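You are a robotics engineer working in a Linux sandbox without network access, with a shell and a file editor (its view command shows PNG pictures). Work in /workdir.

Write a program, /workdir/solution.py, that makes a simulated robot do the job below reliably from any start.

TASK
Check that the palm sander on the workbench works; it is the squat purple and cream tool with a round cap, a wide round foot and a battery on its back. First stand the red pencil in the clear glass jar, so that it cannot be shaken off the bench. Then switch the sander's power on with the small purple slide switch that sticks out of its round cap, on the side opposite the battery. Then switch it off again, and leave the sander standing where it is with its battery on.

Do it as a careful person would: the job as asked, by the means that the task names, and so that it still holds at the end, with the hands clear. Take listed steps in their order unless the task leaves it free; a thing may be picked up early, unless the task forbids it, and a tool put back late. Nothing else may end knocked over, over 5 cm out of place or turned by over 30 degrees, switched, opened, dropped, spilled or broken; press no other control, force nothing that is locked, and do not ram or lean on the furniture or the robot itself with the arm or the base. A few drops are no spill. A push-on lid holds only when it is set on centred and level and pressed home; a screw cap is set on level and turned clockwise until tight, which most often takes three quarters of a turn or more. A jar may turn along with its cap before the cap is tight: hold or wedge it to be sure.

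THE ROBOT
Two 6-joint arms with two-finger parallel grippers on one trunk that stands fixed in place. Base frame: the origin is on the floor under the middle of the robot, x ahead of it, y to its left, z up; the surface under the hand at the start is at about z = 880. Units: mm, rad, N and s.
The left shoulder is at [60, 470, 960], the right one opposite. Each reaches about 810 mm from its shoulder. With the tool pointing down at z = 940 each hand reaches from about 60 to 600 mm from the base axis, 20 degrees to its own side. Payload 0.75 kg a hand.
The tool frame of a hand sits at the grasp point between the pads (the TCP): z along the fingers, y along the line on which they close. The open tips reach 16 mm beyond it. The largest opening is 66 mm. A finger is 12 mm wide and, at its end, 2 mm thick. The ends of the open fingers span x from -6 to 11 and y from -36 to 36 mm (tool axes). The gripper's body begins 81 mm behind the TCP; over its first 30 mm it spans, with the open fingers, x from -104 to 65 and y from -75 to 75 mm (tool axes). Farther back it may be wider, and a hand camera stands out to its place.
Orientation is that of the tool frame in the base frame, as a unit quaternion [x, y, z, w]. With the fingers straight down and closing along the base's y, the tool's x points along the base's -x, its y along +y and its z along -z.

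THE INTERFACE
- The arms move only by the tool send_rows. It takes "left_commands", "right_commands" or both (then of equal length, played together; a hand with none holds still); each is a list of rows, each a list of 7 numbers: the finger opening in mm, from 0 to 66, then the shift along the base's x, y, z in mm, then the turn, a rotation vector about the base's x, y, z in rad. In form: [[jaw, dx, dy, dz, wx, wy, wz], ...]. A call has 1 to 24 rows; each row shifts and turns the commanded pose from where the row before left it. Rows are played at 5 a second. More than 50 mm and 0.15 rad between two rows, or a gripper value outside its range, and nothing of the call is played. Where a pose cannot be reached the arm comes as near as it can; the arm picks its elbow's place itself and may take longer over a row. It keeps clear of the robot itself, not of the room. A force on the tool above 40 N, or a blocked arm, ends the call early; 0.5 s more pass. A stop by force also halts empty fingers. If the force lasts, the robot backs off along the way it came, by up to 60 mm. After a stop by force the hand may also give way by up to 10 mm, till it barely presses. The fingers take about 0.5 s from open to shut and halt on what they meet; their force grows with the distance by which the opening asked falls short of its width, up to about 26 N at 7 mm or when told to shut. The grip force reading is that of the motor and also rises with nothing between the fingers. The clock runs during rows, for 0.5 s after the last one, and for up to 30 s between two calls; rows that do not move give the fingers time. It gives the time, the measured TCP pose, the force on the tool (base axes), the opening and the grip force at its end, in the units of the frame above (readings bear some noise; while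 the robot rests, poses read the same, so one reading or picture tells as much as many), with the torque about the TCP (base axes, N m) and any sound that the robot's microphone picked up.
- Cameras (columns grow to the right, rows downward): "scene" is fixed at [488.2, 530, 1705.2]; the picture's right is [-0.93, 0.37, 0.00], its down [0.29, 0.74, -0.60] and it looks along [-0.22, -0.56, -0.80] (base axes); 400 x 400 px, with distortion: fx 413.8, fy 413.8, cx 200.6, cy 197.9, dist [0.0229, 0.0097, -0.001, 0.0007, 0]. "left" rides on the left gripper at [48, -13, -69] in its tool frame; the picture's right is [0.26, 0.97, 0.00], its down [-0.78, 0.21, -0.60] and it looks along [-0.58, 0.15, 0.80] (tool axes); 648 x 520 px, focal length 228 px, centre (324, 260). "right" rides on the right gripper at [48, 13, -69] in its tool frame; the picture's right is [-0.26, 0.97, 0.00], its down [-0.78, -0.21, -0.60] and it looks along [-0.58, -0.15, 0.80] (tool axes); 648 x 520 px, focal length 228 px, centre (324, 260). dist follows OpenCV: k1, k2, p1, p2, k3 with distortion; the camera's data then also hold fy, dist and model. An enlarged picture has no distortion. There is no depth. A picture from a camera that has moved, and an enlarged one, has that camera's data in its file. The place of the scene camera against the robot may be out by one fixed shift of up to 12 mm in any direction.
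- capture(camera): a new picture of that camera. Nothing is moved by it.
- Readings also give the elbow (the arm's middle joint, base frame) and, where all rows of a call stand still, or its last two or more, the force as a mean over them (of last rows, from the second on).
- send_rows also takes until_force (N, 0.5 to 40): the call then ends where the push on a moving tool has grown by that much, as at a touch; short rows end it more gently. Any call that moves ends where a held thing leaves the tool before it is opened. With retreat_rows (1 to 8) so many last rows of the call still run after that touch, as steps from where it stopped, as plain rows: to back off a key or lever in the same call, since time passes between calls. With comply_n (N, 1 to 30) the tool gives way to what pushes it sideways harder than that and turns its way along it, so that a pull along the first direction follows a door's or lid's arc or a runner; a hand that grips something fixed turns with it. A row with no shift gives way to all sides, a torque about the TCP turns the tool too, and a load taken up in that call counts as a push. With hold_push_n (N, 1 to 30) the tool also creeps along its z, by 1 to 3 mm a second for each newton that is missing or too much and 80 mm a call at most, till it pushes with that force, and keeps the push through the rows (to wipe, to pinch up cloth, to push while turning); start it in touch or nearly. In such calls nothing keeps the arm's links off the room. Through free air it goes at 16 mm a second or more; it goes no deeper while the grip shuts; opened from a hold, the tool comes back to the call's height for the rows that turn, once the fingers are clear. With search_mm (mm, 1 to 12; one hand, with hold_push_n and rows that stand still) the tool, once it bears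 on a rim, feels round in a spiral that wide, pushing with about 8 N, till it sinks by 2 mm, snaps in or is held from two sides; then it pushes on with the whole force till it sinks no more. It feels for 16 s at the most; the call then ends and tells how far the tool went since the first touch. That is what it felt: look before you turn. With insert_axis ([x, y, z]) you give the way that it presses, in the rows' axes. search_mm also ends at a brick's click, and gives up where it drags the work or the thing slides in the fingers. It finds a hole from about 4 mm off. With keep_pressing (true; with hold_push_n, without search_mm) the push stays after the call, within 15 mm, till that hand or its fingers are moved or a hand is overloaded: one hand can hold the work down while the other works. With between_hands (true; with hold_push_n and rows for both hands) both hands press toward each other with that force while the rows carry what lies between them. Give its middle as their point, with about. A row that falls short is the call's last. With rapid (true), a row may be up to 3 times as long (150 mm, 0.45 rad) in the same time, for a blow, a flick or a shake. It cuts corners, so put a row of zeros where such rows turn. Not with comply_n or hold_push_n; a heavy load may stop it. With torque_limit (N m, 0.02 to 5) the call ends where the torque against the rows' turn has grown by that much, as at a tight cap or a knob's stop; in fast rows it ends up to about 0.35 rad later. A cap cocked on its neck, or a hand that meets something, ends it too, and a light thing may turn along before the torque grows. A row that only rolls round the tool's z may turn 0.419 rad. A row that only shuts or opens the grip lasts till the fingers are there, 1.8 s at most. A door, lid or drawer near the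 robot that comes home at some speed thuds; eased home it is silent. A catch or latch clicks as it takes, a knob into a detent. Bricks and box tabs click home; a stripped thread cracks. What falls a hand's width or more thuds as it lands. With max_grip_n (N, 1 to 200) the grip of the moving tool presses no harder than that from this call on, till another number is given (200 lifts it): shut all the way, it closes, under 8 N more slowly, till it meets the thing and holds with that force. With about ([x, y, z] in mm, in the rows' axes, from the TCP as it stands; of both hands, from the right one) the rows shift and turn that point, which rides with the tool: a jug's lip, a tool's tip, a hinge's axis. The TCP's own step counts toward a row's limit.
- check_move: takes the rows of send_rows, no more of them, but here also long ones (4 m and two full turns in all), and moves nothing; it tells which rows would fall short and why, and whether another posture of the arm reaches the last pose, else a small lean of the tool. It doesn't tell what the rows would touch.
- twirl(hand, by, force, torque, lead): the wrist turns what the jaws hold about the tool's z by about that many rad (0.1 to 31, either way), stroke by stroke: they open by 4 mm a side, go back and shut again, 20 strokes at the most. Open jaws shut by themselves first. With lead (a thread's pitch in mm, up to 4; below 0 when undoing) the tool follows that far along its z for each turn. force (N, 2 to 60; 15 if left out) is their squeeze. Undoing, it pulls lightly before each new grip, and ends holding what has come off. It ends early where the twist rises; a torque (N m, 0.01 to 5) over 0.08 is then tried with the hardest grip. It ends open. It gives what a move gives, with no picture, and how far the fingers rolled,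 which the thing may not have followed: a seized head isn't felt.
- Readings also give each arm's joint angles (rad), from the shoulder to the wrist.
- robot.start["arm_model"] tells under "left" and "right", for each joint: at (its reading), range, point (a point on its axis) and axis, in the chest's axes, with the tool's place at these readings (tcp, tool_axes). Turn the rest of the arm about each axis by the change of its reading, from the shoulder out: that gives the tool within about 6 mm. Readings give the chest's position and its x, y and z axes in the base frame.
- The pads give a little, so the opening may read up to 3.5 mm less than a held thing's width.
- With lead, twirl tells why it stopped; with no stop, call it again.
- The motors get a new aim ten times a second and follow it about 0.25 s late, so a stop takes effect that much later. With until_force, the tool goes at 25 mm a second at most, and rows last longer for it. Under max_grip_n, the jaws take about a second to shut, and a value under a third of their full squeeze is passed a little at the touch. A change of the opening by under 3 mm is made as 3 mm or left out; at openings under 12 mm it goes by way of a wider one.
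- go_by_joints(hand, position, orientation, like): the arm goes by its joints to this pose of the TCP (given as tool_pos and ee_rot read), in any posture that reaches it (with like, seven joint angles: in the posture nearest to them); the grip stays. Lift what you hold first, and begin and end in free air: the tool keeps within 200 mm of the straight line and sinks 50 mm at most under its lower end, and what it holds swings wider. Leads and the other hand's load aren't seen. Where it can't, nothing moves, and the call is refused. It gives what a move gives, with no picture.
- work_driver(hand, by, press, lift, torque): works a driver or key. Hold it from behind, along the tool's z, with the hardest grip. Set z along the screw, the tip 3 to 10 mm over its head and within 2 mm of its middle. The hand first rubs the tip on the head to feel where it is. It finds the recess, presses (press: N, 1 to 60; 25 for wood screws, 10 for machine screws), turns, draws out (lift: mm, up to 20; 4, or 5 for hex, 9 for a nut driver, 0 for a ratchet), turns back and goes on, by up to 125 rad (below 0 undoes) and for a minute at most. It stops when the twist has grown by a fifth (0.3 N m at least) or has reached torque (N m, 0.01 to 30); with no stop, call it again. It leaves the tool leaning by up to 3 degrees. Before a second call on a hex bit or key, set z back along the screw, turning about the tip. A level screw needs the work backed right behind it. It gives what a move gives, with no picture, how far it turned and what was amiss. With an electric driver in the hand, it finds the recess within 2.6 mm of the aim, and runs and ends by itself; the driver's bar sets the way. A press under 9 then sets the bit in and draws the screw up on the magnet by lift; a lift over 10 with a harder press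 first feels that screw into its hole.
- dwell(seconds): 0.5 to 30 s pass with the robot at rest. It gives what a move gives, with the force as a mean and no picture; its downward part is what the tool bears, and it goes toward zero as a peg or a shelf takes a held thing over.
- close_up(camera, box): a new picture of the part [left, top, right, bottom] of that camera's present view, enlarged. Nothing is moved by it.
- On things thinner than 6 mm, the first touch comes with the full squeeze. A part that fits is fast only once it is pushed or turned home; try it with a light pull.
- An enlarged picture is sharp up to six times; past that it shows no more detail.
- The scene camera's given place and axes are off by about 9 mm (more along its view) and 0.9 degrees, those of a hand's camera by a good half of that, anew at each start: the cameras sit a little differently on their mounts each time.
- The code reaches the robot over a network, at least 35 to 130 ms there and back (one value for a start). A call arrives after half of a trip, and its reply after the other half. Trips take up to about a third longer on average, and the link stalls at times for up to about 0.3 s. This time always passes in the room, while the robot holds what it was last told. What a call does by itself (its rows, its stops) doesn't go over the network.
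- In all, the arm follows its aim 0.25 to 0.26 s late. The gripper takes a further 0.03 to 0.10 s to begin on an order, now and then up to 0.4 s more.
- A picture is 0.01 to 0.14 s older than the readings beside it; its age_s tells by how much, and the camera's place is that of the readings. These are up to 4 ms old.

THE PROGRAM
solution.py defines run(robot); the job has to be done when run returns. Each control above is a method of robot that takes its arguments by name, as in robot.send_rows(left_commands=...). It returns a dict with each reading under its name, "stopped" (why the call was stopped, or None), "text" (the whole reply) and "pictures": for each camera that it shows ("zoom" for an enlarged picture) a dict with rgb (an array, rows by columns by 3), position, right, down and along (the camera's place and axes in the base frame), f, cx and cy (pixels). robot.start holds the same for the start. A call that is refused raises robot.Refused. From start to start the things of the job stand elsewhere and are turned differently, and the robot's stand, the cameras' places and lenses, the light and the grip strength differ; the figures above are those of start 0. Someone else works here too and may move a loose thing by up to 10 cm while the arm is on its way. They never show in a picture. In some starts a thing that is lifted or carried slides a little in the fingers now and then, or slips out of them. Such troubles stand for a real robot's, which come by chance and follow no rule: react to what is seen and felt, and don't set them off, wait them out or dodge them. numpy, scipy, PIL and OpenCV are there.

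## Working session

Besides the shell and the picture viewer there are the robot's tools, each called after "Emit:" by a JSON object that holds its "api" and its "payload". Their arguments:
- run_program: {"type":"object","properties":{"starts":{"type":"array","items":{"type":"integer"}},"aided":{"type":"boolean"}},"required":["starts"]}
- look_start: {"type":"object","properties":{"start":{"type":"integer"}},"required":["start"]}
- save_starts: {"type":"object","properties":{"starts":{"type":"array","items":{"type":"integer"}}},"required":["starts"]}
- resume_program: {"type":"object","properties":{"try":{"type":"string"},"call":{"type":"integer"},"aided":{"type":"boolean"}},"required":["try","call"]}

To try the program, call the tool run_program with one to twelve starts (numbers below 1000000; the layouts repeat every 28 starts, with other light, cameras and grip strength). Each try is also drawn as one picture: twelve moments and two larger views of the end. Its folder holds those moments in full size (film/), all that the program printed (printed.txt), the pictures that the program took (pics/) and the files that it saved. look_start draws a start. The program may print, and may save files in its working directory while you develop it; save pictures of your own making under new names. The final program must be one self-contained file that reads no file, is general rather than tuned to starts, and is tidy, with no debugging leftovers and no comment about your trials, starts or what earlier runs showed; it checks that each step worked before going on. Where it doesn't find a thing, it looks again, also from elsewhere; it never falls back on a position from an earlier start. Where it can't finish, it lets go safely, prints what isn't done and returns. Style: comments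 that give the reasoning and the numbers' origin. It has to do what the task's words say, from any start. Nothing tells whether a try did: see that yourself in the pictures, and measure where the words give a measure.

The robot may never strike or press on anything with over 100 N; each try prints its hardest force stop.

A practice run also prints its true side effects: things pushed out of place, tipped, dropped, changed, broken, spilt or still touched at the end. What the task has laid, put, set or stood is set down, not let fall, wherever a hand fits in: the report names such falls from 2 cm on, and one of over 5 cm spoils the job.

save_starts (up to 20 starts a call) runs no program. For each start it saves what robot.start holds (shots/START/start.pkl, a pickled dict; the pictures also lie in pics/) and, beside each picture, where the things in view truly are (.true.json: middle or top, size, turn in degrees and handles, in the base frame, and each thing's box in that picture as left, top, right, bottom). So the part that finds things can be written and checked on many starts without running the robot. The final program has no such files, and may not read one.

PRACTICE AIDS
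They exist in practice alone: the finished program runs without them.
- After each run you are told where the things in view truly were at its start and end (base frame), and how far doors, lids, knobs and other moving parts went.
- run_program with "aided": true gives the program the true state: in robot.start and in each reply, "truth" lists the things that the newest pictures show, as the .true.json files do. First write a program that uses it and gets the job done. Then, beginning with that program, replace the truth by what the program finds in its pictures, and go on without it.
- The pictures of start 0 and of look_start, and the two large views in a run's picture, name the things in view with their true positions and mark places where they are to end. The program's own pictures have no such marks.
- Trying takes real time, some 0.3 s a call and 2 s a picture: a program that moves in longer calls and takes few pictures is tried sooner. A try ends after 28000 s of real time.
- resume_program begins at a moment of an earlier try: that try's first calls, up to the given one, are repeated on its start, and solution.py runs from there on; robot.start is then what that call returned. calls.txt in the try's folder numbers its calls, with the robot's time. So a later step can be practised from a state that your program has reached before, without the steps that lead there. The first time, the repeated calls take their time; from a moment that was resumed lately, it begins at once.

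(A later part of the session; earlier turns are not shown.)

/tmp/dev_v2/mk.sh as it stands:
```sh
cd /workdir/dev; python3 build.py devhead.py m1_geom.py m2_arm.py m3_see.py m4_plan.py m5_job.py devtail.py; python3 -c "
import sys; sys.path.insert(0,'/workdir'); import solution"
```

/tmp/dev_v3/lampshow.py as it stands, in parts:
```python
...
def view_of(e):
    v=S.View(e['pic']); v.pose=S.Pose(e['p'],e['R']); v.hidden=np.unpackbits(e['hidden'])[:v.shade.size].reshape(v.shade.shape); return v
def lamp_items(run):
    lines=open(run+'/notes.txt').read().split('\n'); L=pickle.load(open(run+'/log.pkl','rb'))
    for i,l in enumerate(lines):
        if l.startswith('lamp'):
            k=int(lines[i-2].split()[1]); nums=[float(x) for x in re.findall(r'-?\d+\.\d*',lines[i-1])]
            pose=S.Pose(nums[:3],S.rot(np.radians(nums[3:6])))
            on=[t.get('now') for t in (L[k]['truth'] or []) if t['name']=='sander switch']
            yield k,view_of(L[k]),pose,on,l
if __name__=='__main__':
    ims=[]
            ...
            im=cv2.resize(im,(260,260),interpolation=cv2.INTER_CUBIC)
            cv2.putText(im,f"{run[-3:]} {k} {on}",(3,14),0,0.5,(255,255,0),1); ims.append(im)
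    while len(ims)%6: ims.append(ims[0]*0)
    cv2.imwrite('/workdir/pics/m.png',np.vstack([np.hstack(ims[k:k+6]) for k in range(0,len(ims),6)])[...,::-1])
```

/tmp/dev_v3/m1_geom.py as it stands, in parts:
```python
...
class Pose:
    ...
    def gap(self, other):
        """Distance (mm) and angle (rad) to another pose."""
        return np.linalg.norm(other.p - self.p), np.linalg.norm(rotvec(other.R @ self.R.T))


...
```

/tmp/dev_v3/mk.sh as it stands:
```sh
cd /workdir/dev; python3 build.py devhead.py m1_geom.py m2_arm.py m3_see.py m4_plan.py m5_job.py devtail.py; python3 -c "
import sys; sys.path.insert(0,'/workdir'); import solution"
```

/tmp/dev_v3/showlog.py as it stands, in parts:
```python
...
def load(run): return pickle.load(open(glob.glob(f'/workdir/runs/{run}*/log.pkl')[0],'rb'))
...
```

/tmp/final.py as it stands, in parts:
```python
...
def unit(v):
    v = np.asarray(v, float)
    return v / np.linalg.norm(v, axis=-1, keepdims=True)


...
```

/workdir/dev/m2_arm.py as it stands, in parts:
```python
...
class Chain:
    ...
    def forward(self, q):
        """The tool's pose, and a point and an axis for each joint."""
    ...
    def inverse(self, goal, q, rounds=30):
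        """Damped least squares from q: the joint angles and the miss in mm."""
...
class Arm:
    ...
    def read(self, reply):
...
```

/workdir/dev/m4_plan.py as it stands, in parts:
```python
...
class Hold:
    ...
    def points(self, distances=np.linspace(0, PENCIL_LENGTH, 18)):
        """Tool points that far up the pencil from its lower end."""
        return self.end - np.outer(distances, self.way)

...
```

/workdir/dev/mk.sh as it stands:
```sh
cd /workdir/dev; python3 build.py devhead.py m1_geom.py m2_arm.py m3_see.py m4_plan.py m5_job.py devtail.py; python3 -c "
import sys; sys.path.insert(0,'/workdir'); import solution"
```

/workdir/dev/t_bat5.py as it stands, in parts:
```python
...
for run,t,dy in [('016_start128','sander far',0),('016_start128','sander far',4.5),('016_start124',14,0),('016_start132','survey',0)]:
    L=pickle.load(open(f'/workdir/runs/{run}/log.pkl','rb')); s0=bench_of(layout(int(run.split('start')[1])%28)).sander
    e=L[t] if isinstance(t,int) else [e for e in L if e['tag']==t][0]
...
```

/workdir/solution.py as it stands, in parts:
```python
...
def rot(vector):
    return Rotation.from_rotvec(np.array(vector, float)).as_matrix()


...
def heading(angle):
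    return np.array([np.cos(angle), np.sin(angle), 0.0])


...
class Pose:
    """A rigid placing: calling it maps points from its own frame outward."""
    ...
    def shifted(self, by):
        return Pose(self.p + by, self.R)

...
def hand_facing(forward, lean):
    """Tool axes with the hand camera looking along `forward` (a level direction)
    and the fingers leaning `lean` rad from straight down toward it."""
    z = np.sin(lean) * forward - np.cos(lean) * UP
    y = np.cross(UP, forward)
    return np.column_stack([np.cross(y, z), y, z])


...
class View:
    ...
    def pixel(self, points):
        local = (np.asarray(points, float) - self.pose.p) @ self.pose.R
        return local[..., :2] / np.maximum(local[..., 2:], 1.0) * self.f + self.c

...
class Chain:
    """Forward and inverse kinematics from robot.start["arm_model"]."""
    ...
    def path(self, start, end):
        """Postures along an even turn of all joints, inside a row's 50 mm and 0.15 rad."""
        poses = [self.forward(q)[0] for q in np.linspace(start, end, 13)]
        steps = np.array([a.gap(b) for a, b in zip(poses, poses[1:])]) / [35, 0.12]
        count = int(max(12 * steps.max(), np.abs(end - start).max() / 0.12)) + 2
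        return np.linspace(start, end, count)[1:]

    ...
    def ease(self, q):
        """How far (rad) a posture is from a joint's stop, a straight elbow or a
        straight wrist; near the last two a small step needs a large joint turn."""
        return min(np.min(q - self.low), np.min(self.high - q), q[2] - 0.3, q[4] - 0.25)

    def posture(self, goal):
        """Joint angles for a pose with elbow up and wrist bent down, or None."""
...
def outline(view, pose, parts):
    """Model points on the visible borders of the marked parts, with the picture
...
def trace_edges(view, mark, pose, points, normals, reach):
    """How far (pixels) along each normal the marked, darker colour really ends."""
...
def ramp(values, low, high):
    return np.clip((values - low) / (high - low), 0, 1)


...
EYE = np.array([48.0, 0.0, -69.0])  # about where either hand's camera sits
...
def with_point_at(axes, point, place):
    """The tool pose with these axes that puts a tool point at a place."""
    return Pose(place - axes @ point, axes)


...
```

```bash
cd /workdir/dev; cat > sw.py <<'EOF'
import sys,re
for run in sys.argv[1:]:
    print('=====',run); sl=[]; k=''
    for l in open(f'/workdir/runs/{run}/notes.txt').read().split('\n'):
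        if 'settle' in l or l.startswith(('travel','survey','  fingers')): continue
        if l.startswith('  look'): k=l.split()[1]; continue
        l=re.sub(r'array|np\.float64','',l); l=re.sub(r"'fingers': .*?\)\), ",'',l); l=re.sub(r"[()\[\]{},']",' ',l); l=re.sub(' +',' ',l).strip()
        if l.startswith('slide'): w=l.split(); sl.append(f"{w[2]}/{w[3]}>{w[-1]}"+('c' if 'click' in l else '')); continue
        if sl: print('   slide',' '.join(sl)); sl=[]
        print((k+' ' if l.startswith('sander') else '')+l.replace('sander ','',1 if l.startswith('sander') else 0)[:130])
EOF
python3 sw.py 025_start151 | head -150
```

```text
===== 025_start151
LEAN 70
8 547. -32.9 878.5 -1. 0.5 -95.3 guess : 0.79 0.44 share : 0.8
plan 0. 70. 0.
9 537.5 -32.9 875.5 -1.8 1.6 -89.1 tip 75.1 -3.5 259.5 share : 0.79
lamp False glow : 0.0
plan 0.41 0. 70. 0.
10 540.3 -32.3 875.7 -2.3 0.7 -93.9 tip 55.5 -1.7 137.6 share : 0.59
11 540.6 -31.3 876.5 -2. 0.9 -93.4 tip 48.9 -6. 123.5 share : 0.58
12 540.5 -31.2 876.3 -2. 0.9 -93.5 tip 46.7 -4. 118.2 share : 0.55
pinch 0.00 0.5 0.4 0.9
TROUBLE the switch is not in the fingers
13 548.6 -33.5 878.5 -0.8 0.6 -90.9 guess : 0.69 0.36 share : 0.74
plan 0. 70. 0.
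14 538.1 -34.8 875.5 -2.2 1.1 -89.4 tip 77.1 3.4 258.3 share : 0.88
lamp False glow : 0.0
plan 0.41 0. 70. 0.
15 541.2 -32.7 875.8 -2.2 0.7 -93.2 tip 56. -3.8 135.7 share : 0.6
16 541.2 -32.1 876.5 -2.2 0.8 -93. tip 49.9 -4.2 123.8 share : 0.57
17 541.5 -31.8 876.3 -2.1 0.9 -93.3 tip 45.7 -4. 116.9 share : 0.55
pinch 15.20 -0.5 0.4 -0.4
   slide -0.6/-1.1>0.1 -0.6/-1.1>0.1 -1.9/-0.8>0.4 -5.3/-0.8>0.8 -8./-0.9>0.8 -12.1/-0.6>3.9
18 541. -35.1 876. -2. 1. -87. tip 72.4 -6.5 252.5 share : 0.81
lamp False glow : 0.0
TROUBLE the lamp does not follow the switch
19 550.8 -34.2 877.5 -1.1 0.5 -93.4 guess : 0.67 0.36 share : 0.74
plan 0. 70. 0.
20 None share : 0.1 guess : 0.75 0.72
TROUBLE the sander is no longer where it stood
21 551.4 -33.1 878.4 -0.8 0.6 -88.7 guess : 0.66 0.36 share : 0.75
plan 10.5 69.4 -15.
22 542.4 -23.5 873.1 -1. 2.9 -85.2 tip 75.4 -25.1 263.3 share : 0.75
lamp False glow : 0.0
LEAN 60
23 550.8 -34.5 877.3 -1.2 0.4 -94.2 guess : 0.7 0.39 share : 0.76
plan 0. 60. 0.
24 543.3 -33.9 876.3 -1.9 1.1 -87.2 tip 76.8 -5.2 239.3 share : 0.81
lamp False glow : 0.0
plan 0.40 9. 59.5 -15.6
25 545.5 -33.8 875.9 -2.3 0.5 -90.6 tip 55. -2.8 139.1 share : 0.72
26 545.6 -33.4 876.2 -2.3 0.5 -90.7 tip 49.6 -5.1 125.1 share : 0.77
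27 545.9 -33.2 875.9 -2.8 -0. -90.4 tip 49.1 -4.8 110.5 share : 0.65
28 545.9 -33.2 876.1 -2.5 0.2 -90.5 tip 47. -4.8 118. share : 0.69
pinch 15.20 0. -0.4 0.3
   slide -1.1/1.4>0.1 -1.9/1.3>0.5 -5.3/1.6>4.1 -9.2/1.5>8.6c
29 542.8 -30. 876.4 -0.9 1.6 -91.1 tip 69.8 -19.1 238.9 share : 0.62
lamp True glow : 63.51764458048706
30 542.2 -31.2 877. -1.3 1.5 -91.4 tip 69.9 -18.6 238. share : 0.62
lamp True glow : 65.17225746231527
plan 0.42 0. 60. 0.
31 543.5 -33.9 876.4 -2.1 0.6 -92.1 tip 52.9 3.6 138.6 share : 0.73
32 544.2 -33.6 876.8 -2.1 0.6 -92.4 tip 49.8 4.2 125.2 share : 0.77
33 544.3 -33.3 876.6 -2.1 0.5 -92.8 tip 48.1 4.6 117.9 share : 0.71
34 544.1 -33.4 876.6 -2.5 0.2 -92.2 tip 47.5 3.7 116.7 share : 0.69
pinch 15.20 0.5 -0.9 -1.
   slide -0.2/-0.2>5.1 1.6/0.1>3.3 5.1/-0.3>0.0c
35 541.5 -35.3 876.5 -2.1 1. -89.5 tip 72.9 0.8 236.2 share : 0.87
lamp False glow : 0.0
LEAN 50
36 549.4 -34.8 877.7 -1. 0.5 -96.6 guess : 0.7 0.37 share : 0.74
plan 0. 50. 0.
37 543.6 -34.6 877. -1.6 0.8 -89.6 tip 77.7 -4.9 223.2 share : 0.76
lamp False glow : 0.0
plan 0.41 7.5 49.6 -16.1
38 545.1 -34.7 876.6 -2.1 0.3 -92.1 tip 55.6 -3.5 137.1 share : 0.81
39 545.6 -33.9 877.1 -2. 0.4 -92.4 tip 51.4 -4.3 123.7 share : 0.74
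40 545.4 -34.7 875.1 -3.8 -1.1 -94.7 tip 50.8 -3.1 117.2 share : 0.64
41 545.6 -34.7 874. -4.7 -1.7 -95.6 tip 49.7 -5. 118.5 share : 0.63
42 545.6 -33.4 877.3 -1.8 0.4 -92.2 tip 42.7 -5.4 117.4 share : 0.74
43 545.3 -34.7 874.9 -3.9 -1. -88.7 tip 51.2 -7.9 117.4 share : 0.63
pinch 15.20 3.5 -3.5 -0.4
   slide -1.6/0.6>0.5 -1.9/0.5>0.9 -4.9/0.9>4.1 -9.3/0.8>8.9c
44 543.6 -33.6 878. -1.1 0.8 -92.6 tip 65.8 -13.1 220.1 share : 0.64
lamp True glow : 55.321330956408914
45 543.6 -33.7 877.9 -1.1 0.8 -92.6 tip 65.7 -13. 220.2 share : 0.65
lamp True glow : 58.44124265488428
plan 0.41 7.5 49.6 -16.1
46 543.6 -34.6 876.8 -2. 0.4 -91.8 tip 55.3 2.4 140.2 share : 0.81
47 543.9 -34.3 877.2 -1.9 0.4 -93.7 tip 51.1 7.8 125.8 share : 0.76
48 544. -34. 877.3 -1.8 0.5 -93.9 tip 47.3 5.6 123. share : 0.75
49 544. -34.1 877.1 -1.9 0.4 -92.7 tip 47.1 3.7 123.2 share : 0.74
50 544.1 -34. 877. -2.1 0.2 -94. tip 48.6 6. 115.6 share : 0.73
pinch 0.00 0.9 1.4 -2.2
TROUBLE the switch is not in the fingers
51 551.9 -35.1 878.4 -0.7 0.6 -88.5 guess : 0.57 0.36 share : 0.76
plan 7.5 49.6 -16.1
52 546.6 -33.6 877.4 -1.2 0.9 -89.7 tip 75.8 -16.8 223.2 share : 0.66
lamp True glow : 57.912566486842024
plan 0.41 7.5 49.6 -16.1
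53 547.5 -35.2 876.8 -2.1 0.3 -91.2 tip 54.6 3.9 140.1 share : 0.83
54 547.7 -34.8 877.1 -1.9 0.4 -90.4 tip 50.5 4.2 127.2 share : 0.76
55 547.8 -34.6 876.9 -2.1 0.3 -90.6 tip 47.9 6. 116.5 share : 0.74
pinch 15.20 0.2 1.4 -1.4
   slide -0.8/-0.6>9.0 0.2/-0.>8.5 3.2/-0.4>5.7 7.1/-0.3>1.2c
56 546.2 -34.2 877.5 -1.2 0.9 -90.9 tip 72.1 -19.4 222.2 share : 0.66
lamp False glow : 0.0
```

```bash
cd /workdir/dev; python3 sw.py 025_start123 025_start128 | grep -v "glow : 0.0" | cut -c1-110; grep STOPPED ../runs/025_start123/notes.txt
```

```text
===== 025_start123
LEAN 70
5 546.7 -32.8 877.4 -1.2 0.6 -95.3 guess : 0.75 0.41 share : 0.8
plan 0. 70. 0.
6 None share : 0.44 guess : 0.67 0.63
TROUBLE the sander is no longer where it stood
7 547.8 -32.1 878.8 -0.9 0.7 -91.2 guess : 0.7 0.39 share : 0.79
plan 0. 70. 0.
8 538. -35.3 875.2 -2.2 0.7 -90. tip 76.6 3.8 259.1 share : 0.88
plan 0.41 0. 70. 0.
9 540.6 -31.9 875.1 -2.5 0.5 -93.4 tip 57.8 -3.1 138.8 share : 0.78
10 541.1 -31.6 875.2 -3. 0. -92.3 tip 50.1 -6.7 125.6 share : 0.75
11 541.2 -31.2 876. -2.5 0.5 -93.5 tip 45.4 -2.8 117.7 share : 0.74
pinch 15.30 -0.8 1.6 0.4
   slide -0.4/-0.2>0.2 -0.5/-0.2>0.2 -2.2/-0.1>0.4 -5.7/-0.1>3.4 -10.2/-0.1>8.6c
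12 537.7 -35. 875.8 -2.2 1. -89.9 tip 70.7 -0.9 257.3 share : 0.89
lamp True glow : 73.63061648744696
13 537.7 -35.3 876. -2.3 0.9 -90. tip 70.8 -0.6 257. share : 0.89
lamp True glow : 76.92644892766143
plan 0.41 0. 70. 0.
14 540.9 -32.4 875.3 -2.5 0.5 -93.5 tip 56.2 4.5 139.5 share : 0.76
15 541.2 -31.8 875.9 -2.5 0.5 -93.6 tip 49.3 3.9 122.9 share : 0.73
16 541.2 -31.3 876.2 -2.3 0.7 -94.1 tip 46.2 4.3 116.9 share : 0.78
pinch 15.00 -0.1 -0.3 -0.4
   slide -1.5/-0.>6.7 -1.2/-0.2>6.4
STOPPED 96.90 540.9 -90.7 988.6 stopped in row 1 right hand : the held thing left the tool; the comma
   slide 4.2/3.7>8.9c
17 537.1 -35.3 875.8 -2.3 1. -90.1 tip 71.5 0.5 258.2 share : 0.85
lamp True glow : 70.96287973217972
TROUBLE the lamp does not follow the switch
18 547. -34.2 876.9 -1.2 0.6 -91.4 guess : 0.72 0.34 share : 0.79
plan 0. 70. 0.
19 537.8 -35.5 875.2 -2.1 0.7 -90.2 tip 76. 4.3 257.8 share : 0.91
lamp True glow : 72.53066141232331
plan 0.41 0. 70. 0.
20 540.2 -32.5 875.5 -2.6 0.5 -93.4 tip 57.1 5. 141.8 share : 0.72
21 540.8 -32.2 876. -2.5 0.5 -93.7 tip 49. 5.1 124. share : 0.72
22 540.8 -31.6 876.2 -2.4 0.6 -94.2 tip 47. 5.7 118.5 share : 0.78
pinch 15.00 0.8 1.1 1.2
   slide -1.1/-0.7>7.9c
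23 537.1 -35.9 875.4 -2.2 0.9 -90.7 tip 71.2 -1.8 252.1 share : 0.9
lamp True glow : 75.48832693473754
TROUBLE the lamp does not follow the switch
24 546.4 -35.4 877.4 -1.2 0.7 -92.2 guess : 0.72 0.35 share : 0.8
plan 0. 70. 0.
25 537. -37.2 875.5 -2.1 0.7 -91. tip 76. 4.8 258.1 share : 0.91
lamp True glow : 69.74543183508466
plan 0.41 0. 70. 0.
26 539.7 -33.8 875.6 -2.6 0.5 -94.5 tip 56.8 5.3 139.3 share : 0.74
27 540.2 -33.3 876.2 -2.5 0.5 -94.6 tip 49.4 4.3 123.1 share : 0.74
28 540.1 -32.8 876.1 -2.3 0.6 -95. tip 46.1 5.8 118.4 share : 0.79
pinch 15.00 -0.1 1.2 1.1
   slide -1.2/-0.5>8.5 -1.1/-0.4>8.6 1.2/-0.4>6.6 4.4/-0.3>3.3 7.7/-0.6>0.0c
29 535.9 -36.2 875.6 -2.2 0.9 -91.4 tip 71.1 -1.7 253.2 share : 0.86
LEAN 60
30 545.6 -35.7 877.7 -1.1 0.6 -92.9 guess : 0.72 0.34 share : 0.79
plan 0. 60. 0.
31 538.7 -36.3 875.6 -2.1 0.6 -92.1 tip 77.6 4.2 240.8 share : 0.91
plan 0.42 0. 60. 0.
32 540.7 -34.6 875.6 -2.4 0.4 -94.6 tip 56.6 -3.9 138.2 share : 0.84
33 540.6 -34.1 875.9 -2.4 0.4 -94.7 tip 50.4 -4.6 127.3 share : 0.8
34 540.7 -34.1 876.1 -2.6 0.3 -94.9 tip 48.3 -3.9 117.3 share : 0.81
35 540.9 -34.1 875.6 -2.9 0.1 -94.7 tip 47.6 -7. 111.1 share : 0.77
36 540.9 -34.1 876. -2.6 0.2 -95. tip 45.6 -4.7 116.9 share : 0.8
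37 540.9 -33.8 876.1 -2.3 0.5 -95.3 tip 46.8 -3.7 119.9 share : 0.79
pinch 15.00 -0.2 0.7 2.2
   slide -0.7/-0.6>0.2 -0.9/-0.6>0.3 -4.2/-0.6>3.5 -8.3/-0.6>7.7 -10.3/-0.2>9.0c
38 537.6 -36.3 875.8 -2.1 0.9 -92.6 tip 73. 1.2 239.2 share : 0.9
lamp True glow : 69.39874601755795
39 537.6 -36.1 875.7 -2.1 0.9 -92.6 tip 73. 1.2 239.3 share : 0.89
lamp True glow : 65.0552786441911
plan 0.42 0. 60. 0.
40 539.6 -35.1 876. -2.4 0.4 -95.2 tip 55. 4.9 139. share : 0.77
41 539.8 -34.7 876.1 -2.5 0.4 -95.6 tip 50. 3.8 124.3 share : 0.79
42 540.1 -34.4 876.3 -2.6 0.2 -95.6 tip 46.5 4.8 116.1 share : 0.8
pinch 15.00 -0.5 0.2 -1.6
   slide -2.1/0.4>8.6 -1.4/-0.1>8.2 1.2/0.3>5.6 4.6/0.4>1.9 7.2/0.2>-0.0c
43 537.3 -36.4 875.9 -2.1 0.9 -92.8 tip 72.3 -2. 240.5 share : 0.86
LEAN 50
44 544.3 -35.8 877.6 -1. 0.7 -93.8 guess : 0.71 0.38 share : 0.79
plan 7.5 49.6 -16.1
45 540.1 -33.6 877.4 -1.2 1. -94.7 tip 75.1 -17.1 223.4 share : 0.65
plan 0.43 0. 50. 0.
46 540.7 -35.4 876. -2.3 0.3 -94.7 tip 55.3 -5.2 139.7 share : 0.84
47 541.3 -35.1 876.4 -2.2 0.3 -94.1 tip 49.7 -6.3 122.9 share : 0.83
48 541.4 -35.1 876.6 -2.2 0.2 -95.8 tip 47.4 -2.9 117.8 share : 0.82
pinch 15.00 -0.3 1.5 -0.
   slide -1.6/-0.8>0.9 -1.8/-0.8>1.0 -2.6/-0.5>0.8 -5.5/-0.4>3.4 -10.7/-0.4>8.9c
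49 540.5 -37. 876.1 -2. 0.6 -92.8 tip 74.5 -3.1 219.5 share : 0.79
lamp True glow : 61.74705874520603
50 540.6 -37. 876.3 -2. 0.6 -92.8 tip 74.4 -3.1 219.3 share : 0.8
lamp True glow : 58.85709886470702
plan 0.41 7.5 49.6 -16.1
51 541.8 -35.8 876. -2.3 0.3 -94.7 tip 56.2 4.9 139.9 share : 0.84
52 542.1 -35.4 876.7 -2.2 0.3 -94.9 tip 50.2 3.3 126.6 share : 0.83
53 542.2 -35.2 876.7 -2.2 0.3 -95.3 tip 47.7 4.5 118. share : 0.8
pinch 15.00 -0. -0.1 0.1
   slide -1.9/0.1>9.0 -1.1/0.1>8.8 1.2/0.1>6.5 5.6/0.3>2.0 7.7/0.2>0.0c
54 540.3 -34.3 877.6 -1.2 0.9 -95.1 tip 70.3 -19.9 220.5 share : 0.68
===== 025_start128
LEAN 70
TROUBLE the right hand cannot reach where it has to go
TROUBLE the right hand cannot reach where it has to go
TROUBLE the right hand cannot reach where it has to go
4 503. -80.5 878.8 -1.1 0.4 -92.2 guess : 0.82 0.44 share : 0.88
plan 0. 70. 0.
5 493.8 -81.7 875.4 -1.5 2.4 -89.6 tip 69. -2.1 262.3 share : 0.76
LEAN 60
6 502.9 -82.2 877.9 -1.2 0.3 -92.1 guess : 0.8 0.45 share : 0.88
plan 0. 60. 0.
7 496.1 -81.9 876.7 -1.7 1.1 -91.3 tip 75.6 2.1 238.1 share : 0.82
plan 0.42 0. 60. 0.
8 497.8 -83.4 875.9 -2. 0.6 -94.2 tip 54. -2.3 137.5 share : 0.73
9 497.9 -83.6 875.9 -2. 0.6 -94.8 tip 49.2 -3.6 126. share : 0.75
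10 498. -83.9 875.4 -2.6 0.1 -94. tip 47.6 -5.6 116.9 share : 0.79
pinch 15.20 0.6 -1.2 -0.7
   slide -0.9/0.1>0.3 -1.1/0.1>0.4 -4.5/0.5>3.7 -9.6/0.6>9.0c
11 495. -82.3 876.7 -1.8 1.2 -92. tip 73.2 0.8 234.4 share : 0.72
lamp True glow : 57.53252334107402
12 495. -82.5 876.7 -1.8 1.2 -92.1 tip 73.2 0.8 234.3 share : 0.7
lamp True glow : 59.88963992855932
plan 0.42 0. 60. 0.
13 496.6 -83.4 876.2 -2.1 0.6 -95. tip 54. 5.3 137.8 share : 0.73
14 497.1 -83.3 876.3 -2. 0.6 -95.8 tip 49.6 5.3 124.2 share : 0.78
15 497.1 -83.9 875.7 -2.5 0.2 -95.1 tip 47.1 3.7 117.6 share : 0.78
pinch 15.20 0.1 -0.9 -0.1
   slide -0.8/0.1>8.3 0.8/-0.1>6.9 3.9/0.>3.5 7.3/-0.3>0.2c
16 494.7 -82.1 876.7 -1.7 1.2 -92.3 tip 74.1 -1.4 236.2 share : 0.73
LEAN 50
17 501.7 -82.3 878. -1. 0.3 -93.1 guess : 0.79 0.38 share : 0.89
plan 0. 50. 0.
18 497. -82.2 877.5 -1.3 0.8 -92.7 tip 75.9 3.8 224.2 share : 0.69
plan 0.43 0. 50. 0.
19 497.9 -83.5 877. -1.6 0.4 -94.8 tip 54.6 -3. 139.1 share : 0.83
20 498.1 -83.5 876.7 -1.7 0.3 -95.1 tip 50.1 -3.6 125.3 share : 0.74
21 497.8 -84.2 874.2 -4.1 -1.3 -99.3 tip 52.3 -1.4 117.3 share : 0.57
22 498.2 -84.2 873.6 -4.4 -1.6 -98.2 tip 48.4 -5.8 119.7 share : 0.63
pinch 15.80 0.7 -1.4 1.8
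   slide -2.3/-0.9>0.2 -2.4/-0.9>0.3 -3.1/-0.7>0.3 -6.1/-0.>0.3 -8.7/0.4>0.3 -11.1/0.9>0.3 -14.2/1.3>0.2
23 504. -80.4 877.7 -1. 0.8 -88.9 tip 66.8 -14. 221.8 share : 0.74
TROUBLE the lamp does not follow the switch
24 508.5 -79.8 878.2 -1.1 0.3 -89.5 guess : 0.8 0.39 share : 0.9
plan 0. 50. 0.
25 504.1 -80.6 877.6 -1.4 0.8 -89.1 tip 76.3 3. 221.2 share : 0.72
plan 0.43 0. 50. 0.
26 505. -81.4 876.6 -1.7 0.3 -91. tip 55.3 -4.1 140.5 share : 0.8
27 505.1 -81.1 876.9 -1.7 0.4 -91.5 tip 50.1 -3.6 126.6 share : 0.76
28 504.9 -82.4 874.1 -4.1 -1.5 -94.7 tip 52.5 -3. 117.7 share : 0.55
29 505.1 -82.2 873.7 -4.4 -1.8 -94.7 tip 48.8 -5.1 118.9 share : 0.6
30 505.1 -82. 873.4 -4.4 -1.8 -94.6 tip 48.1 -3.7 119.4 share : 0.62
pinch 15.50 0.4 0.7 1.6
   slide -0.6/-0.3>0.2 -0.5/-0.4>0.2 -1.5/0.2>0.3 -3.6/0.8>0.4 -5.6/1.1>0.4 -8.5/3.>0.4 -9.7/3.2>0.4 -12.9/4.2
31 511.7 -74.9 877.5 -1.1 0.8 -86.3 tip 68.4 -15.1 220.4 share : 0.75
TROUBLE the lamp does not follow the switch
32 515.4 -74.3 878.3 -0.6 0.6 -91. guess : 0.68 0.37 share : 0.74
plan 0. 50. 0.
33 511.6 -75.1 877.5 -1.3 0.8 -86.3 tip 78.9 -5.9 224.9 share : 0.67
plan 0.43 0. 50. 0.
34 512.8 -76. 876.6 -1.8 0.3 -88.6 tip 55.6 -4.4 138.3 share : 0.83
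35 512.8 -75.6 876.7 -1.7 0.3 -89. tip 51.1 -3.7 124.9 share : 0.75
36 513. -75.9 876.9 -1.7 0.3 -89.3 tip 47.8 -3.9 117. share : 0.7
pinch 15.20 0.1 0.5 -0.9
   slide -0.8/0.9>0.4 -1.2/0.9>0.8 -5.6/1.2>5.6 -9.3/1.3>9.0c
37 511.6 -75. 877.8 -1.3 0.7 -86.9 tip 77.3 -1.5 219.6 share : 0.72
lamp True glow : 50.61648138835871
38 511.6 -75.1 877.9 -1.3 0.8 -86.9 tip 77.3 -1.5 219.5 share : 0.72
lamp True glow : 52.02465145912975
plan 0.43 0. 50. 0.
39 512.3 -75.5 877. -1.7 0.3 -87.4 tip 55.9 4.6 140.8 share : 0.81
40 512.5 -75.6 877.1 -1.7 0.4 -89.6 tip 49.2 6.8 123.9 share : 0.75
41 512.5 -75.7 876.8 -1.8 0.3 -89.6 tip 47.4 5. 117.8 share : 0.76
pinch 15.20 -0.3 0.4 0.
   slide 0.2/-0.2>8.7 1.6/-0.3>7.6 5.4/-0.4>3.4 8.7/-0.6>0.1c
42 511.1 -75.5 877.7 -1.4 0.7 -87. tip 76.2 -2.8 224. share : 0.7
STOPPED 96.90 [540.9 -90.7 988.6] stopped in row 1 (right hand): the held thing left the tool; the comma
```

```bash
cd /workdir/dev; head -42 ../runs/025_start128/notes.txt | cut -c1-150 | sed 's/array//g' | tail -30; cat > t_reach2.py <<'EOF'
import sys, pickle, numpy as np
sys.path.insert(0,'/workdir')
import solution as S
from solution import *
st=pickle.load(open('/workdir/shots/11/start.pkl','rb')); ch=S.Chain(st,'right')
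for p,yaw in (([550,-30],-90),([565,-15],-85),([500,-80],-90),([450,70],-90),([460,85],-85),([450,-30],-90)):
    s=Pose([*p,880],rot([0,0,np.radians(yaw)])); print(p,yaw)
    for roll in (0,-0.15,-0.3,-0.45):
        row=[]
        for lean in np.radians([20,30,40,50,60]):
            corner=np.array([44.5,0,np.interp(lean,[0.35,0.9],[115,122])])
            pinch=with_point_at(rot([roll,0,0])@hand_facing(heading(np.pi),lean),[-2,0,16],corner)
            e=[ch.posture(s@x) for x in (pinch,pinch.shifted([30,0,241-pinch(EYE)[2]]))]
            row.append('/'.join(' -  ' if q is None else '%.2f'%ch.ease(q) for q in e))
        print('  roll %5.2f'%roll,'  '.join(row))
EOF
OMP_NUM_THREADS=1 python3 t_reach2.py
cat > t_near.py <<'EOF'
import sys, pickle, re, numpy as np, cv2
sys.path.insert(0,'/workdir')
import solution as S
from lampshow import view_of
def noted(run):
    lines=open(f'/workdir/runs/{run}/notes.txt').read().split('\n'); R={}
    for i,l in enumerate(lines):
        if l.startswith('   sander (') :
            k=int([m for m in lines[:i] if m.startswith('  look')][-1].split()[1]); n=[float(x) for x in re.findall(r'-?\d+\.\d*',l)]
            R[k]=S.Pose(n[:3],S.rot(np.radians(n[3:6])))
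    return R
def overlay(v,s,size=(500,400)):
    v.pm=S.ramp(v.purple,0,.06); k=size[0]/v.rgb.shape[1]
    im=cv2.resize(v.rgb,None,fx=k,fy=k,interpolation=cv2.INTER_AREA); im=(255*(im/255.)**0.7).astype(np.uint8)
    _,pts,n,off=S.trace_edges(v,v.pm,s,*S.outline(v,s,S.SANDER),12)
    for p,nn,o in zip(v.pixel(s(pts)),n,off):
        a=(p+.5)*k-.5
        if np.isfinite(o): cv2.line(im,tuple(a.round().astype(int)),tuple((a+o*nn*k).round().astype(int)),(255,0,0),1)
        cv2.circle(im,tuple(a.round().astype(int)),1,(0,255,0) if np.isfinite(o) else (0,100,255),-1)
    out=np.zeros((size[1],size[0],3),np.uint8); h=min(size[1],im.shape[0]); out[:h,:im.shape[1]]=im[:h,:size[0]]; return out
if __name__=='__main__':
    ims=[]
    for a in sys.argv[1:]:
        run,ks=a.split(':'); L=pickle.load(open(f'/workdir/runs/{run}/log.pkl','rb')); R=noted(run)
        for k in map(int,ks.split(',')):
            im=overlay(view_of(L[k]),R.get(k) or R[max(j for j in R if j<k)]); cv2.putText(im,f'{run[-3:]} {k}',(3,14),0,0.5,(255,255,0),1); ims.append(im)
    while len(ims)%3: ims.append(ims[0]*0)
    cv2.imwrite('/workdir/pics/m.png',np.vstack([np.hstack(ims[k:k+3]) for k in range(0,len(ims),3)])[...,::-1])
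EOF
python3 t_near.py 025_start128:21,36 025_start151:41,50,12 025_start123:6
```

```text
travel right [ 420.6 -260.  1022.8] rise 0 1
      settle right [-0.8 -0.9 -4.3] 0.36
      settle right [-1.  -1.1 -4.1] 0.36
      settle right [0.5 0.6 4.3] 0.26
      settle right [-1.1 -0.3 -2.7] 0.28
  look 2 calib right t 29.30 [ 419.4 -260.2 1019.9] open 49.90
  look 3 calib right t 30.80 [ 419.5 -260.6 1019.7] open 25.10
  fingers (1.0, ([-3.1,  0.7,  4.8]), ([-0.2, -0. , -0.5]))
travel right [ 516.5 -224.4 1161.6] rise 0 1
TROUBLE the right hand cannot reach where it has to go
travel right [ 516.5 -224.4 1161.6] rise 0 1
TROUBLE the right hand cannot reach where it has to go
travel right [ 516.5 -224.4 1161.6] rise 0 1
      settle right [  3.4   3.6 -23.3] 7.96
TROUBLE the right hand cannot reach where it has to go
travel right [ 516.5 -224.4 1161.6] rise 0 1
      settle right [  4.8   1.9 -14. ] 1.81
      settle right [ 0.8 -0.1 -0.4] 0.32
  look 4 sander far right t 41.30 [ 517.3 -224.5 1161.2] open 65.70
   sander (([503. , -80.5, 878.8]), ([ -1.1,   0.4, -92.2])) {'fingers': (1.0, ([-3.1,  0.7,  4.8]), ([-0.2, -0. , -0.5])), 'guess
   plan [ 0. 70.  0.]
travel right [ 504.5 -168.3 1142.5] rise 0 1
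      settle right [-2.   1.1  2.6] 1.37
  look 5 sander right t 45.00 [ 502.5 -167.2 1145.1] open 65.70
   sander (([493.8, -81.7, 875.4]), ([ -1.5,   2.4, -89.6]), 'tip', ([ 69. ,  -2.1, 262.3])) {'share': 0.76}
lamp False {'glow': 0.0}
LEAN 60
travel right [ 497.8 -228.7 1157. ] rise 0 1
      settle right [-1.1 -0.5  1.5] 0.89
  look 6 sander far right t 47.90 [ 496.7 -229.2 1158.5] open 65.70
[550, -30] -90
  roll  0.00  -  / -     -  / -    0.37/ -    0.51/0.19  0.54/0.41
  roll -0.15  -  / -     -  / -     -  / -    0.40/ -    0.47/0.20
  roll -0.30  -  / -     -  / -     -  / -     -  / -    0.39/ -  
  roll -0.45  -  / -     -  / -     -  / -     -  / -    0.30/ -  
[565, -15] -85
  roll  0.00  -  / -     -  / -     -  / -     -  / -    0.33/ -  
  roll -0.15  -  / -     -  / -     -  / -     -  / -     -  / -  
  roll -0.30  -  / -     -  / -     -  / -     -  / -     -  / -  
  roll -0.45  -  / -     -  / -     -  / -     -  / -     -  / -  
[500, -80] -90
  roll  0.00 0.61/0.43  0.71/0.59  0.76/0.71  0.78/0.81  0.78/0.86
  roll -0.15 0.34/ -    0.60/0.34  0.67/0.53  0.71/0.68  0.72/0.77
  roll -0.30  -  / -    0.37/ -    0.57/0.32  0.63/0.55  0.67/0.67
  roll -0.45  -  / -     -  / -    0.45/ -    0.55/0.40  0.61/0.59
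[450, 70] -90
  roll  0.00  -  / -    0.32/ -    0.58/0.41  0.65/0.62  0.62/0.77
  roll -0.15  -  / -     -  / -    0.46/0.13  0.58/0.48  0.63/0.68
  roll -0.30  -  / -     -  / -    0.23/ -    0.50/0.32  0.58/0.60
  roll -0.45  -  / -     -  / -     -  / -    0.42/ -    0.52/0.51
[460, 85] -85
  roll  0.00  -  / -     -  / -    0.30/ -    0.50/0.25  0.55/0.48
  roll -0.15  -  / -     -  / -     -  / -    0.40/ -    0.48/0.32
  roll -0.30  -  / -     -  / -     -  / -    0.14/ -    0.42/ -  
  roll -0.45  -  / -     -  / -     -  / -     -  / -    0.34/ -  
[450, -30] -90
  roll  0.00 0.69/0.58  0.77/0.73  0.82/0.86  0.74/0.95  0.72/0.94
  roll -0.15 0.51/0.33  0.68/0.56  0.75/0.73  0.79/0.84  0.81/0.92
  roll -0.30 0.24/ -    0.57/0.35  0.67/0.59  0.73/0.72  0.76/0.83
  roll -0.45  -  / -    0.39/ -    0.58/0.43  0.66/0.62  0.71/0.75
```

View /workdir/pics/m.png

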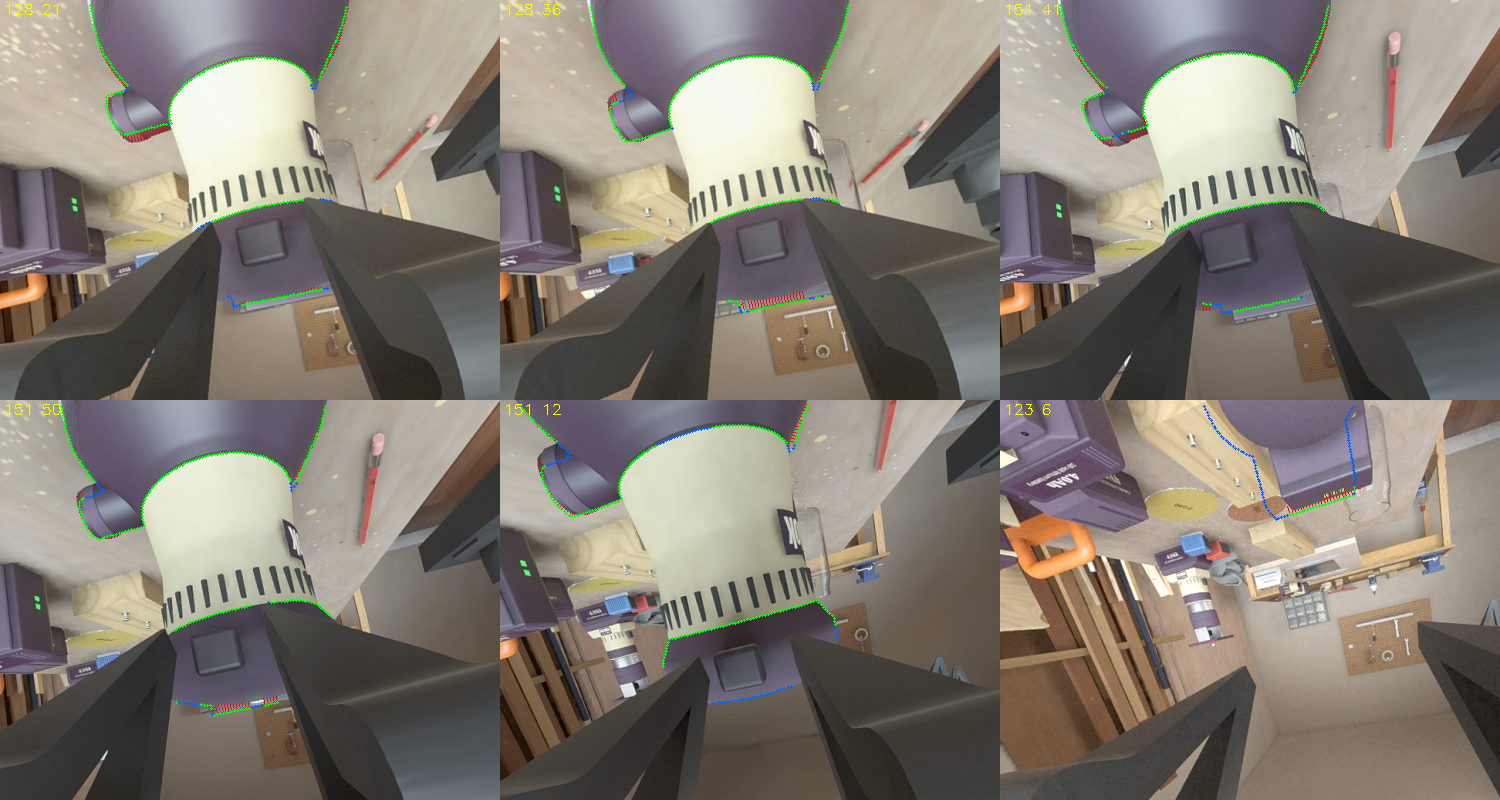

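```bash
cd /workdir/dev; sed -i 's/for roll in (0,-0.15,-0.3,-0.45)/for roll in (0,0.15,0.3,0.45)/' t_reach2.py; OMP_NUM_THREADS=1 python3 t_reach2.py; sed -n 18,40p ../runs/025_start128/calls.txt; python3 - <<'EOF'
import sys,pickle,numpy as np
sys.path.insert(0,'/workdir')
import solution as S
np.set_printoptions(precision=2,suppress=True)
L=pickle.load(open('/workdir/runs/025_start128/log.pkl','rb'))
for k in (3,4,5): print(L[k]['reply']['right_joint angles'])
st=pickle.load(open('/workdir/shots/16/start.pkl','rb')); ch=S.Chain(st,'right'); print(ch.low,ch.high)
EOF
```

```text
[550, -30] -90
  roll  0.00  -  / -     -  / -    0.37/ -    0.51/0.19  0.54/0.41
  roll  0.15  -  / -    0.40/ -    0.56/0.31  0.60/0.46  0.60/0.56
  roll  0.30 0.45/0.25  0.61/0.45  0.66/0.56  0.66/0.64  0.65/0.70
  roll  0.45 0.64/0.56  0.60/0.68  0.51/0.75  0.51/0.75  0.58/0.78
[565, -15] -85
  roll  0.00  -  / -     -  / -     -  / -     -  / -    0.33/ -  
  roll  0.15  -  / -     -  / -    0.18/ -    0.41/ -    0.42/ -  
  roll  0.30  -  / -    0.34/ -    0.50/ -    0.51/0.23  0.49/0.30
  roll  0.45 0.47/0.24  0.58/0.39  0.60/0.47  0.59/0.50  0.55/0.50
[500, -80] -90
  roll  0.00 0.61/0.43  0.71/0.59  0.76/0.71  0.78/0.81  0.78/0.86
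  roll  0.15 0.74/0.67  0.80/0.78  0.78/0.86  0.75/0.92  0.77/0.93
  roll  0.30 0.79/0.86  0.67/0.90  0.60/0.86  0.61/0.85  0.68/0.89
  roll  0.45 0.59/0.79  0.47/0.71  0.43/0.69  0.48/0.71  0.59/0.78
[450, 70] -90
  roll  0.00  -  / -    0.32/ -    0.58/0.41  0.65/0.62  0.62/0.77
  roll  0.15 0.16/ -    0.55/0.38  0.66/0.60  0.56/0.75  0.51/0.73
  roll  0.30 0.47/0.36  0.66/0.59  0.53/0.75  0.42/0.67  0.40/0.61
  roll  0.45 0.63/0.58  0.54/0.76  0.36/0.61  0.26/0.52  0.30/0.50
[460, 85] -85
  roll  0.00  -  / -     -  / -    0.30/ -    0.50/0.25  0.55/0.48
  roll  0.15  -  / -    0.23/ -    0.53/0.26  0.58/0.48  0.60/0.61
  roll  0.30 0.17/ -    0.52/0.33  0.62/0.52  0.54/0.64  0.53/0.73
  roll  0.45 0.50/0.38  0.61/0.57  0.45/0.70  0.39/0.64  0.42/0.63
[450, -30] -90
  roll  0.00 0.69/0.58  0.77/0.73  0.82/0.86  0.74/0.95  0.72/0.94
  roll  0.15 0.78/0.76  0.78/0.88  0.66/0.91  0.61/0.85  0.62/0.84
  roll  0.30 0.76/0.92  0.60/0.83  0.49/0.75  0.47/0.72  0.53/0.73
  roll  0.45 0.59/0.78  0.42/0.65  0.32/0.58  0.33/0.58  0.44/0.63
18 29.3 s send_rows
19 29.4 s close_up
20 30.8 s send_rows
21 30.9 s close_up
22 35.2 s send_rows
23 36.0 s send_rows
24 36.9 s send_rows
25 37.9 s send_rows
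26 39.3 s send_rows
27 40.3 s send_rows
28 41.3 s send_rows
29 41.4 s close_up
30 44.0 s send_rows
31 45.0 s send_rows
32 45.0 s close_up
33 46.9 s send_rows
34 47.9 s send_rows
35 48.0 s close_up
36 50.0 s send_rows
37 51.0 s send_rows
38 51.1 s close_up
39 54.1 s send_rows
40 55.1 s send_rows
[0.525, 0.199, 0.0, 1.449, 0.003, 1.499, 0.525]
[0.283, 0.6, 0.0, 0.438, 0.599, 1.862, -1.044]
[0.262, 0.302, 0.0, 1.321, 1.222, 1.246, -1.518]
[-3.05 -1.82  0.03 -3.05 -1.83 -3.05] [3.05 1.22 3.11 3.05 2.2  3.05]
```

```bash
cd /workdir/dev; cat > ../solution.py <<'EOF'
def run(robot):
    print(robot.start["text"][:900])
EOF
```

```text
(no output)
```

Emit:
{"api": "resume_program", "payload": {"try": "025_start128", "call": 22}}

```text
start 128: the program ran to its end; ended at 35 s after 0 calls; force stops 0; side effects: none; picture: runs/026_start128/film.png
truly, at the start (base frame, mm): pencil middle [361.0, 186.0, 884.0], turned 79.0 degrees; glass brush jar middle [457.0, 117.0, 934.0], turned 21.0 degrees; sander switch middle [496.0, -125.0, 1002.0], slid to 0.0 (shut 0.0, open 9.0); four amp hour battery middle [500.0, -5.0, 972.0], turned -90.0 degrees; palm sander middle [502.0, -80.0, 951.0], turned -90.0 degrees; medium sanding disc middle [500.0, -80.0, 881.0], turned -90.0 degrees
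truly, at the end (base frame, mm): pencil middle [361.0, 186.0, 884.0], turned 79.0 degrees; glass brush jar middle [457.0, 117.0, 934.0], turned 21.0 degrees; sander switch middle [496.0, -125.0, 1002.0], slid to 0.0 (shut 0.0, open 9.0); palm sander middle [502.0, -80.0, 951.0], turned -90.0 degrees; purple driver bit middle [655.0, -184.0, 909.0], turned to -0.0 degrees (shut 0.0, open 360.0); four amp hour battery middle [500.0, -5.0, 972.0], turned -90.0 degrees; medium sanding disc middle [500.0, -80.0, 881.0], turned -90.0 degrees; purple driver trigger middle [711.0, -136.0, 911.0], slid to -0.0 (shut 0.0, open 8.0); pencilled plywood panel middle [680.0, -350.0, 889.0], turned -92.0 degrees; purple driver direction switch middle [732.0, -149.0, 907.0], slid to -4.0 (shut -4.0, open 4.0); impact driver middle [736.0, -126.0, 915.0], turned -90.0 degrees; four amp hour battery middle [729.0, -12.0, 917.0], turned -90.0 degrees; sanding block middle [660.0, -507.0, 895.0], turned -6.0 degrees; fourth cleat screw middle [642.0, 82.0, 909.0], slid to 8.0 (shut 0.0, open 8.0)
truly, parts that move: sander switch slides from 0 (shut) to 9 (open) mm: 0 at the start, 0 to 0 on the way, 0 at the end; purple driver bit turns from 0 (shut) to 360 (open) degrees: -0 at the start, -0 to -0 on the way, -0 at the end; purple driver trigger slides from 0 (shut) to 8 (open) mm: -0 at the start, -0 to -0 on the way, -0 at the end; right workbench drawer slides from 0 (shut) to 380 (open) mm: 0 at the start, 0 to 0 on the way, 0 at the end; middle workbench drawer slides from 0 (shut) to 380 (open) mm: 0 at the start, 0 to 0 on the way, 0 at the end; fourth cleat screw slides from 0 (shut) to 8 (open) mm: 8 at the start, 8 to 8 on the way, 8 at the end; purple driver direction switch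 slides from -4 (shut) to 4 (open) mm: -4 at the start, -4 to -4 on the way, -4 at the end
time_s: 35.2
left_tool_pos: [278.7, 422.2, 1180.1]
left_ee_rot: [0.001, 1.0, 0.002, -0.001]
left_ft_force: [8.6, -1.3, 7.9]
left_moment: [0.06, 0.37, 0.0]
left_opening: 66.0
left_finger_force: 0.0
left_joint angles: [0.216, -0.365, 0.0, 1.529, -0.003, 1.981, 0.213]
left_elbow: [10.0, 480.9, 1262.0]
right_tool_pos: [518.6, -220.9, 1157.7]
right_ee_rot: [-0.657, 0.694, 0.226, 0.189]
right_ft_force: [-8.7, -0.5, -1.9]
right_moment: [0.12, -0.29, -0.3]
right_opening: 65.7
right_finger_force: 0.0
right_joint angles: [0.286, 0.714, 0.0, 0.234, 0.634, 1.962, -0.913]
right_elbow: [291.8, -401.9, 1148.0]
right hand out of reach, approached as far as the arm can: row 17 (row 17: the arm is stretched; short by 5.0 mm and 0.052 rad)
right joints allow a turn about the tool's z of: [4.014, -2.094]
chest position: [0.1, 0.0, 959.8]
chest axes: [[1.0, 0.0, 0.0], [0.0, 1.0, 0.0], [0.0, 0.0, 1.0]]
```

```bash
cd /workdir/dev; sh mk.sh; python3 - <<'EOF'
import sys,pickle,numpy as np
sys.path.insert(0,'/workdir')
import solution as S
from solution import *
np.set_printoptions(precision=3,suppress=True)
st=pickle.load(open('/workdir/shots/16/start.pkl','rb')); ch=S.Chain(st,'right')
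pose=Pose([518.6,-220.9,1157.7],Rotation.from_quat([-0.657,0.694,0.226,0.189]).as_matrix())
j=np.array([0.286,0.714,0.234,0.634,1.962,-0.913])
print(ch.forward(j)[0].gap(pose)); q,m=ch.inverse(pose,j); print(q,m)
L=pickle.load(open('/workdir/runs/025_start128/log.pkl','rb')); r=L[4]['reply']
goal=Pose([516.5,-224.4,1161.6],Rotation.from_quat(r['right_ee_rot']).as_matrix())
print(ch.posture(goal)); print(ch.inverse(goal,q), ch.inverse(goal,j), ch.inverse(goal,q,100))
for k in range(len(L)):
    r=L[k]['reply']
    if k%6==0 and k:
        p=Pose(r['right_tool_pos'],Rotation.from_quat(r['right_ee_rot']).as_matrix()); j=np.array(r['right_joint angles'])[ch.used]
        print(k,j,np.round(ch.forward(j)[0].gap(p),3),ch.inverse(p,j)[0]-j)
EOF
```

```text
(0.2574957782548336, 0.000964125849140531)
[ 0.286  0.699  0.263  0.631  1.95  -0.922] 0.00922591243786892
[ 0.284  0.589  0.457  0.596  1.856 -1.048]
(array([ 0.284,  0.589,  0.457,  0.596,  1.856, -1.048]), 0.0010850364188512672) (array([ 0.284,  0.589,  0.457,  0.596,  1.856, -1.048]), 0.0012151523308253922) (array([ 0.284,  0.589,  0.457,  0.596,  1.856, -1.048]), 0.0010850364188512672)
6 [ 0.283  0.443  0.723  0.592  1.768 -1.124] [0.52  0.002] [-0.001 -0.003  0.007  0.001 -0.004 -0.002]
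12 [ 0.302  0.321  1.244  0.988  1.272 -1.333] [0.75  0.003] [ 0.    -0.002  0.004 -0.001 -0.003  0.001]
18 [ 0.333  0.349  1.15   0.819  1.323 -1.26 ] [0.304 0.001] [ 0.    -0.     0.001  0.001 -0.    -0.002]
24 [ 0.281  0.545  0.552  0.611  1.826 -1.086] [0.729 0.001] [-0.001 -0.003  0.004 -0.    -0.001 -0.   ]
30 [ 0.422  0.433  1.342  0.813  1.082 -1.339] [0.738 0.001] [ 0.001 -0.003  0.004  0.001 -0.002 -0.002]
36 [ 0.387  0.513  1.241  0.873  1.183 -1.447] [0.582 0.001] [ 0.001 -0.002  0.002 -0.001 -0.001  0.001]
42 [ 0.33   0.483  0.93   0.819  1.45  -1.229] [0.626 0.002] [ 0.    -0.002  0.003 -0.001 -0.001 -0.001]
```

```bash
cd /workdir/dev; python3 - <<'EOF'
import sys,pickle,numpy as np
sys.path.insert(0,'/workdir')
import solution as S
from solution import *
np.set_printoptions(precision=3,suppress=True)
for n in (0,5,16,151):
  st=pickle.load(open(f'/workdir/shots/{n}/start.pkl','rb'))
  for a in('left','right'):
    ch=S.Chain(st,a); sh,el,wr=ch.points[[1,2,4]]; u,f=unit([el-sh,wr-el]); z=ch.at[2]-np.arccos(u@f)
    d=lambda e:np.linalg.norm(ch.forward(np.r_[ch.at[:2],e,ch.at[3:]])[1][4]-sh)
    print(n,a,round(z,3),round(ch.span,1),[round(ch.span-d(e),1) for e in(0.03,0.2,0.3,0.42,0.6,0.77)])
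EOF
```

```text
0 left 0.196 605.9 [2.1, 0.0, 0.8, 3.8, 12.3, 24.8]
0 right 0.196 605.9 [2.1, 0.0, 0.8, 3.8, 12.3, 24.8]
5 left 0.196 605.9 [2.1, 0.0, 0.8, 3.8, 12.3, 24.8]
5 right 0.196 605.9 [2.1, 0.0, 0.8, 3.8, 12.3, 24.8]
16 left 0.196 605.9 [2.1, 0.0, 0.8, 3.8, 12.3, 24.8]
16 right 0.196 605.8 [2.1, 0.0, 0.8, 3.8, 12.3, 24.8]
151 left 0.196 605.9 [2.1, 0.0, 0.8, 3.8, 12.3, 24.8]
151 right 0.196 605.8 [2.1, 0.0, 0.8, 3.8, 12.3, 24.8]
```

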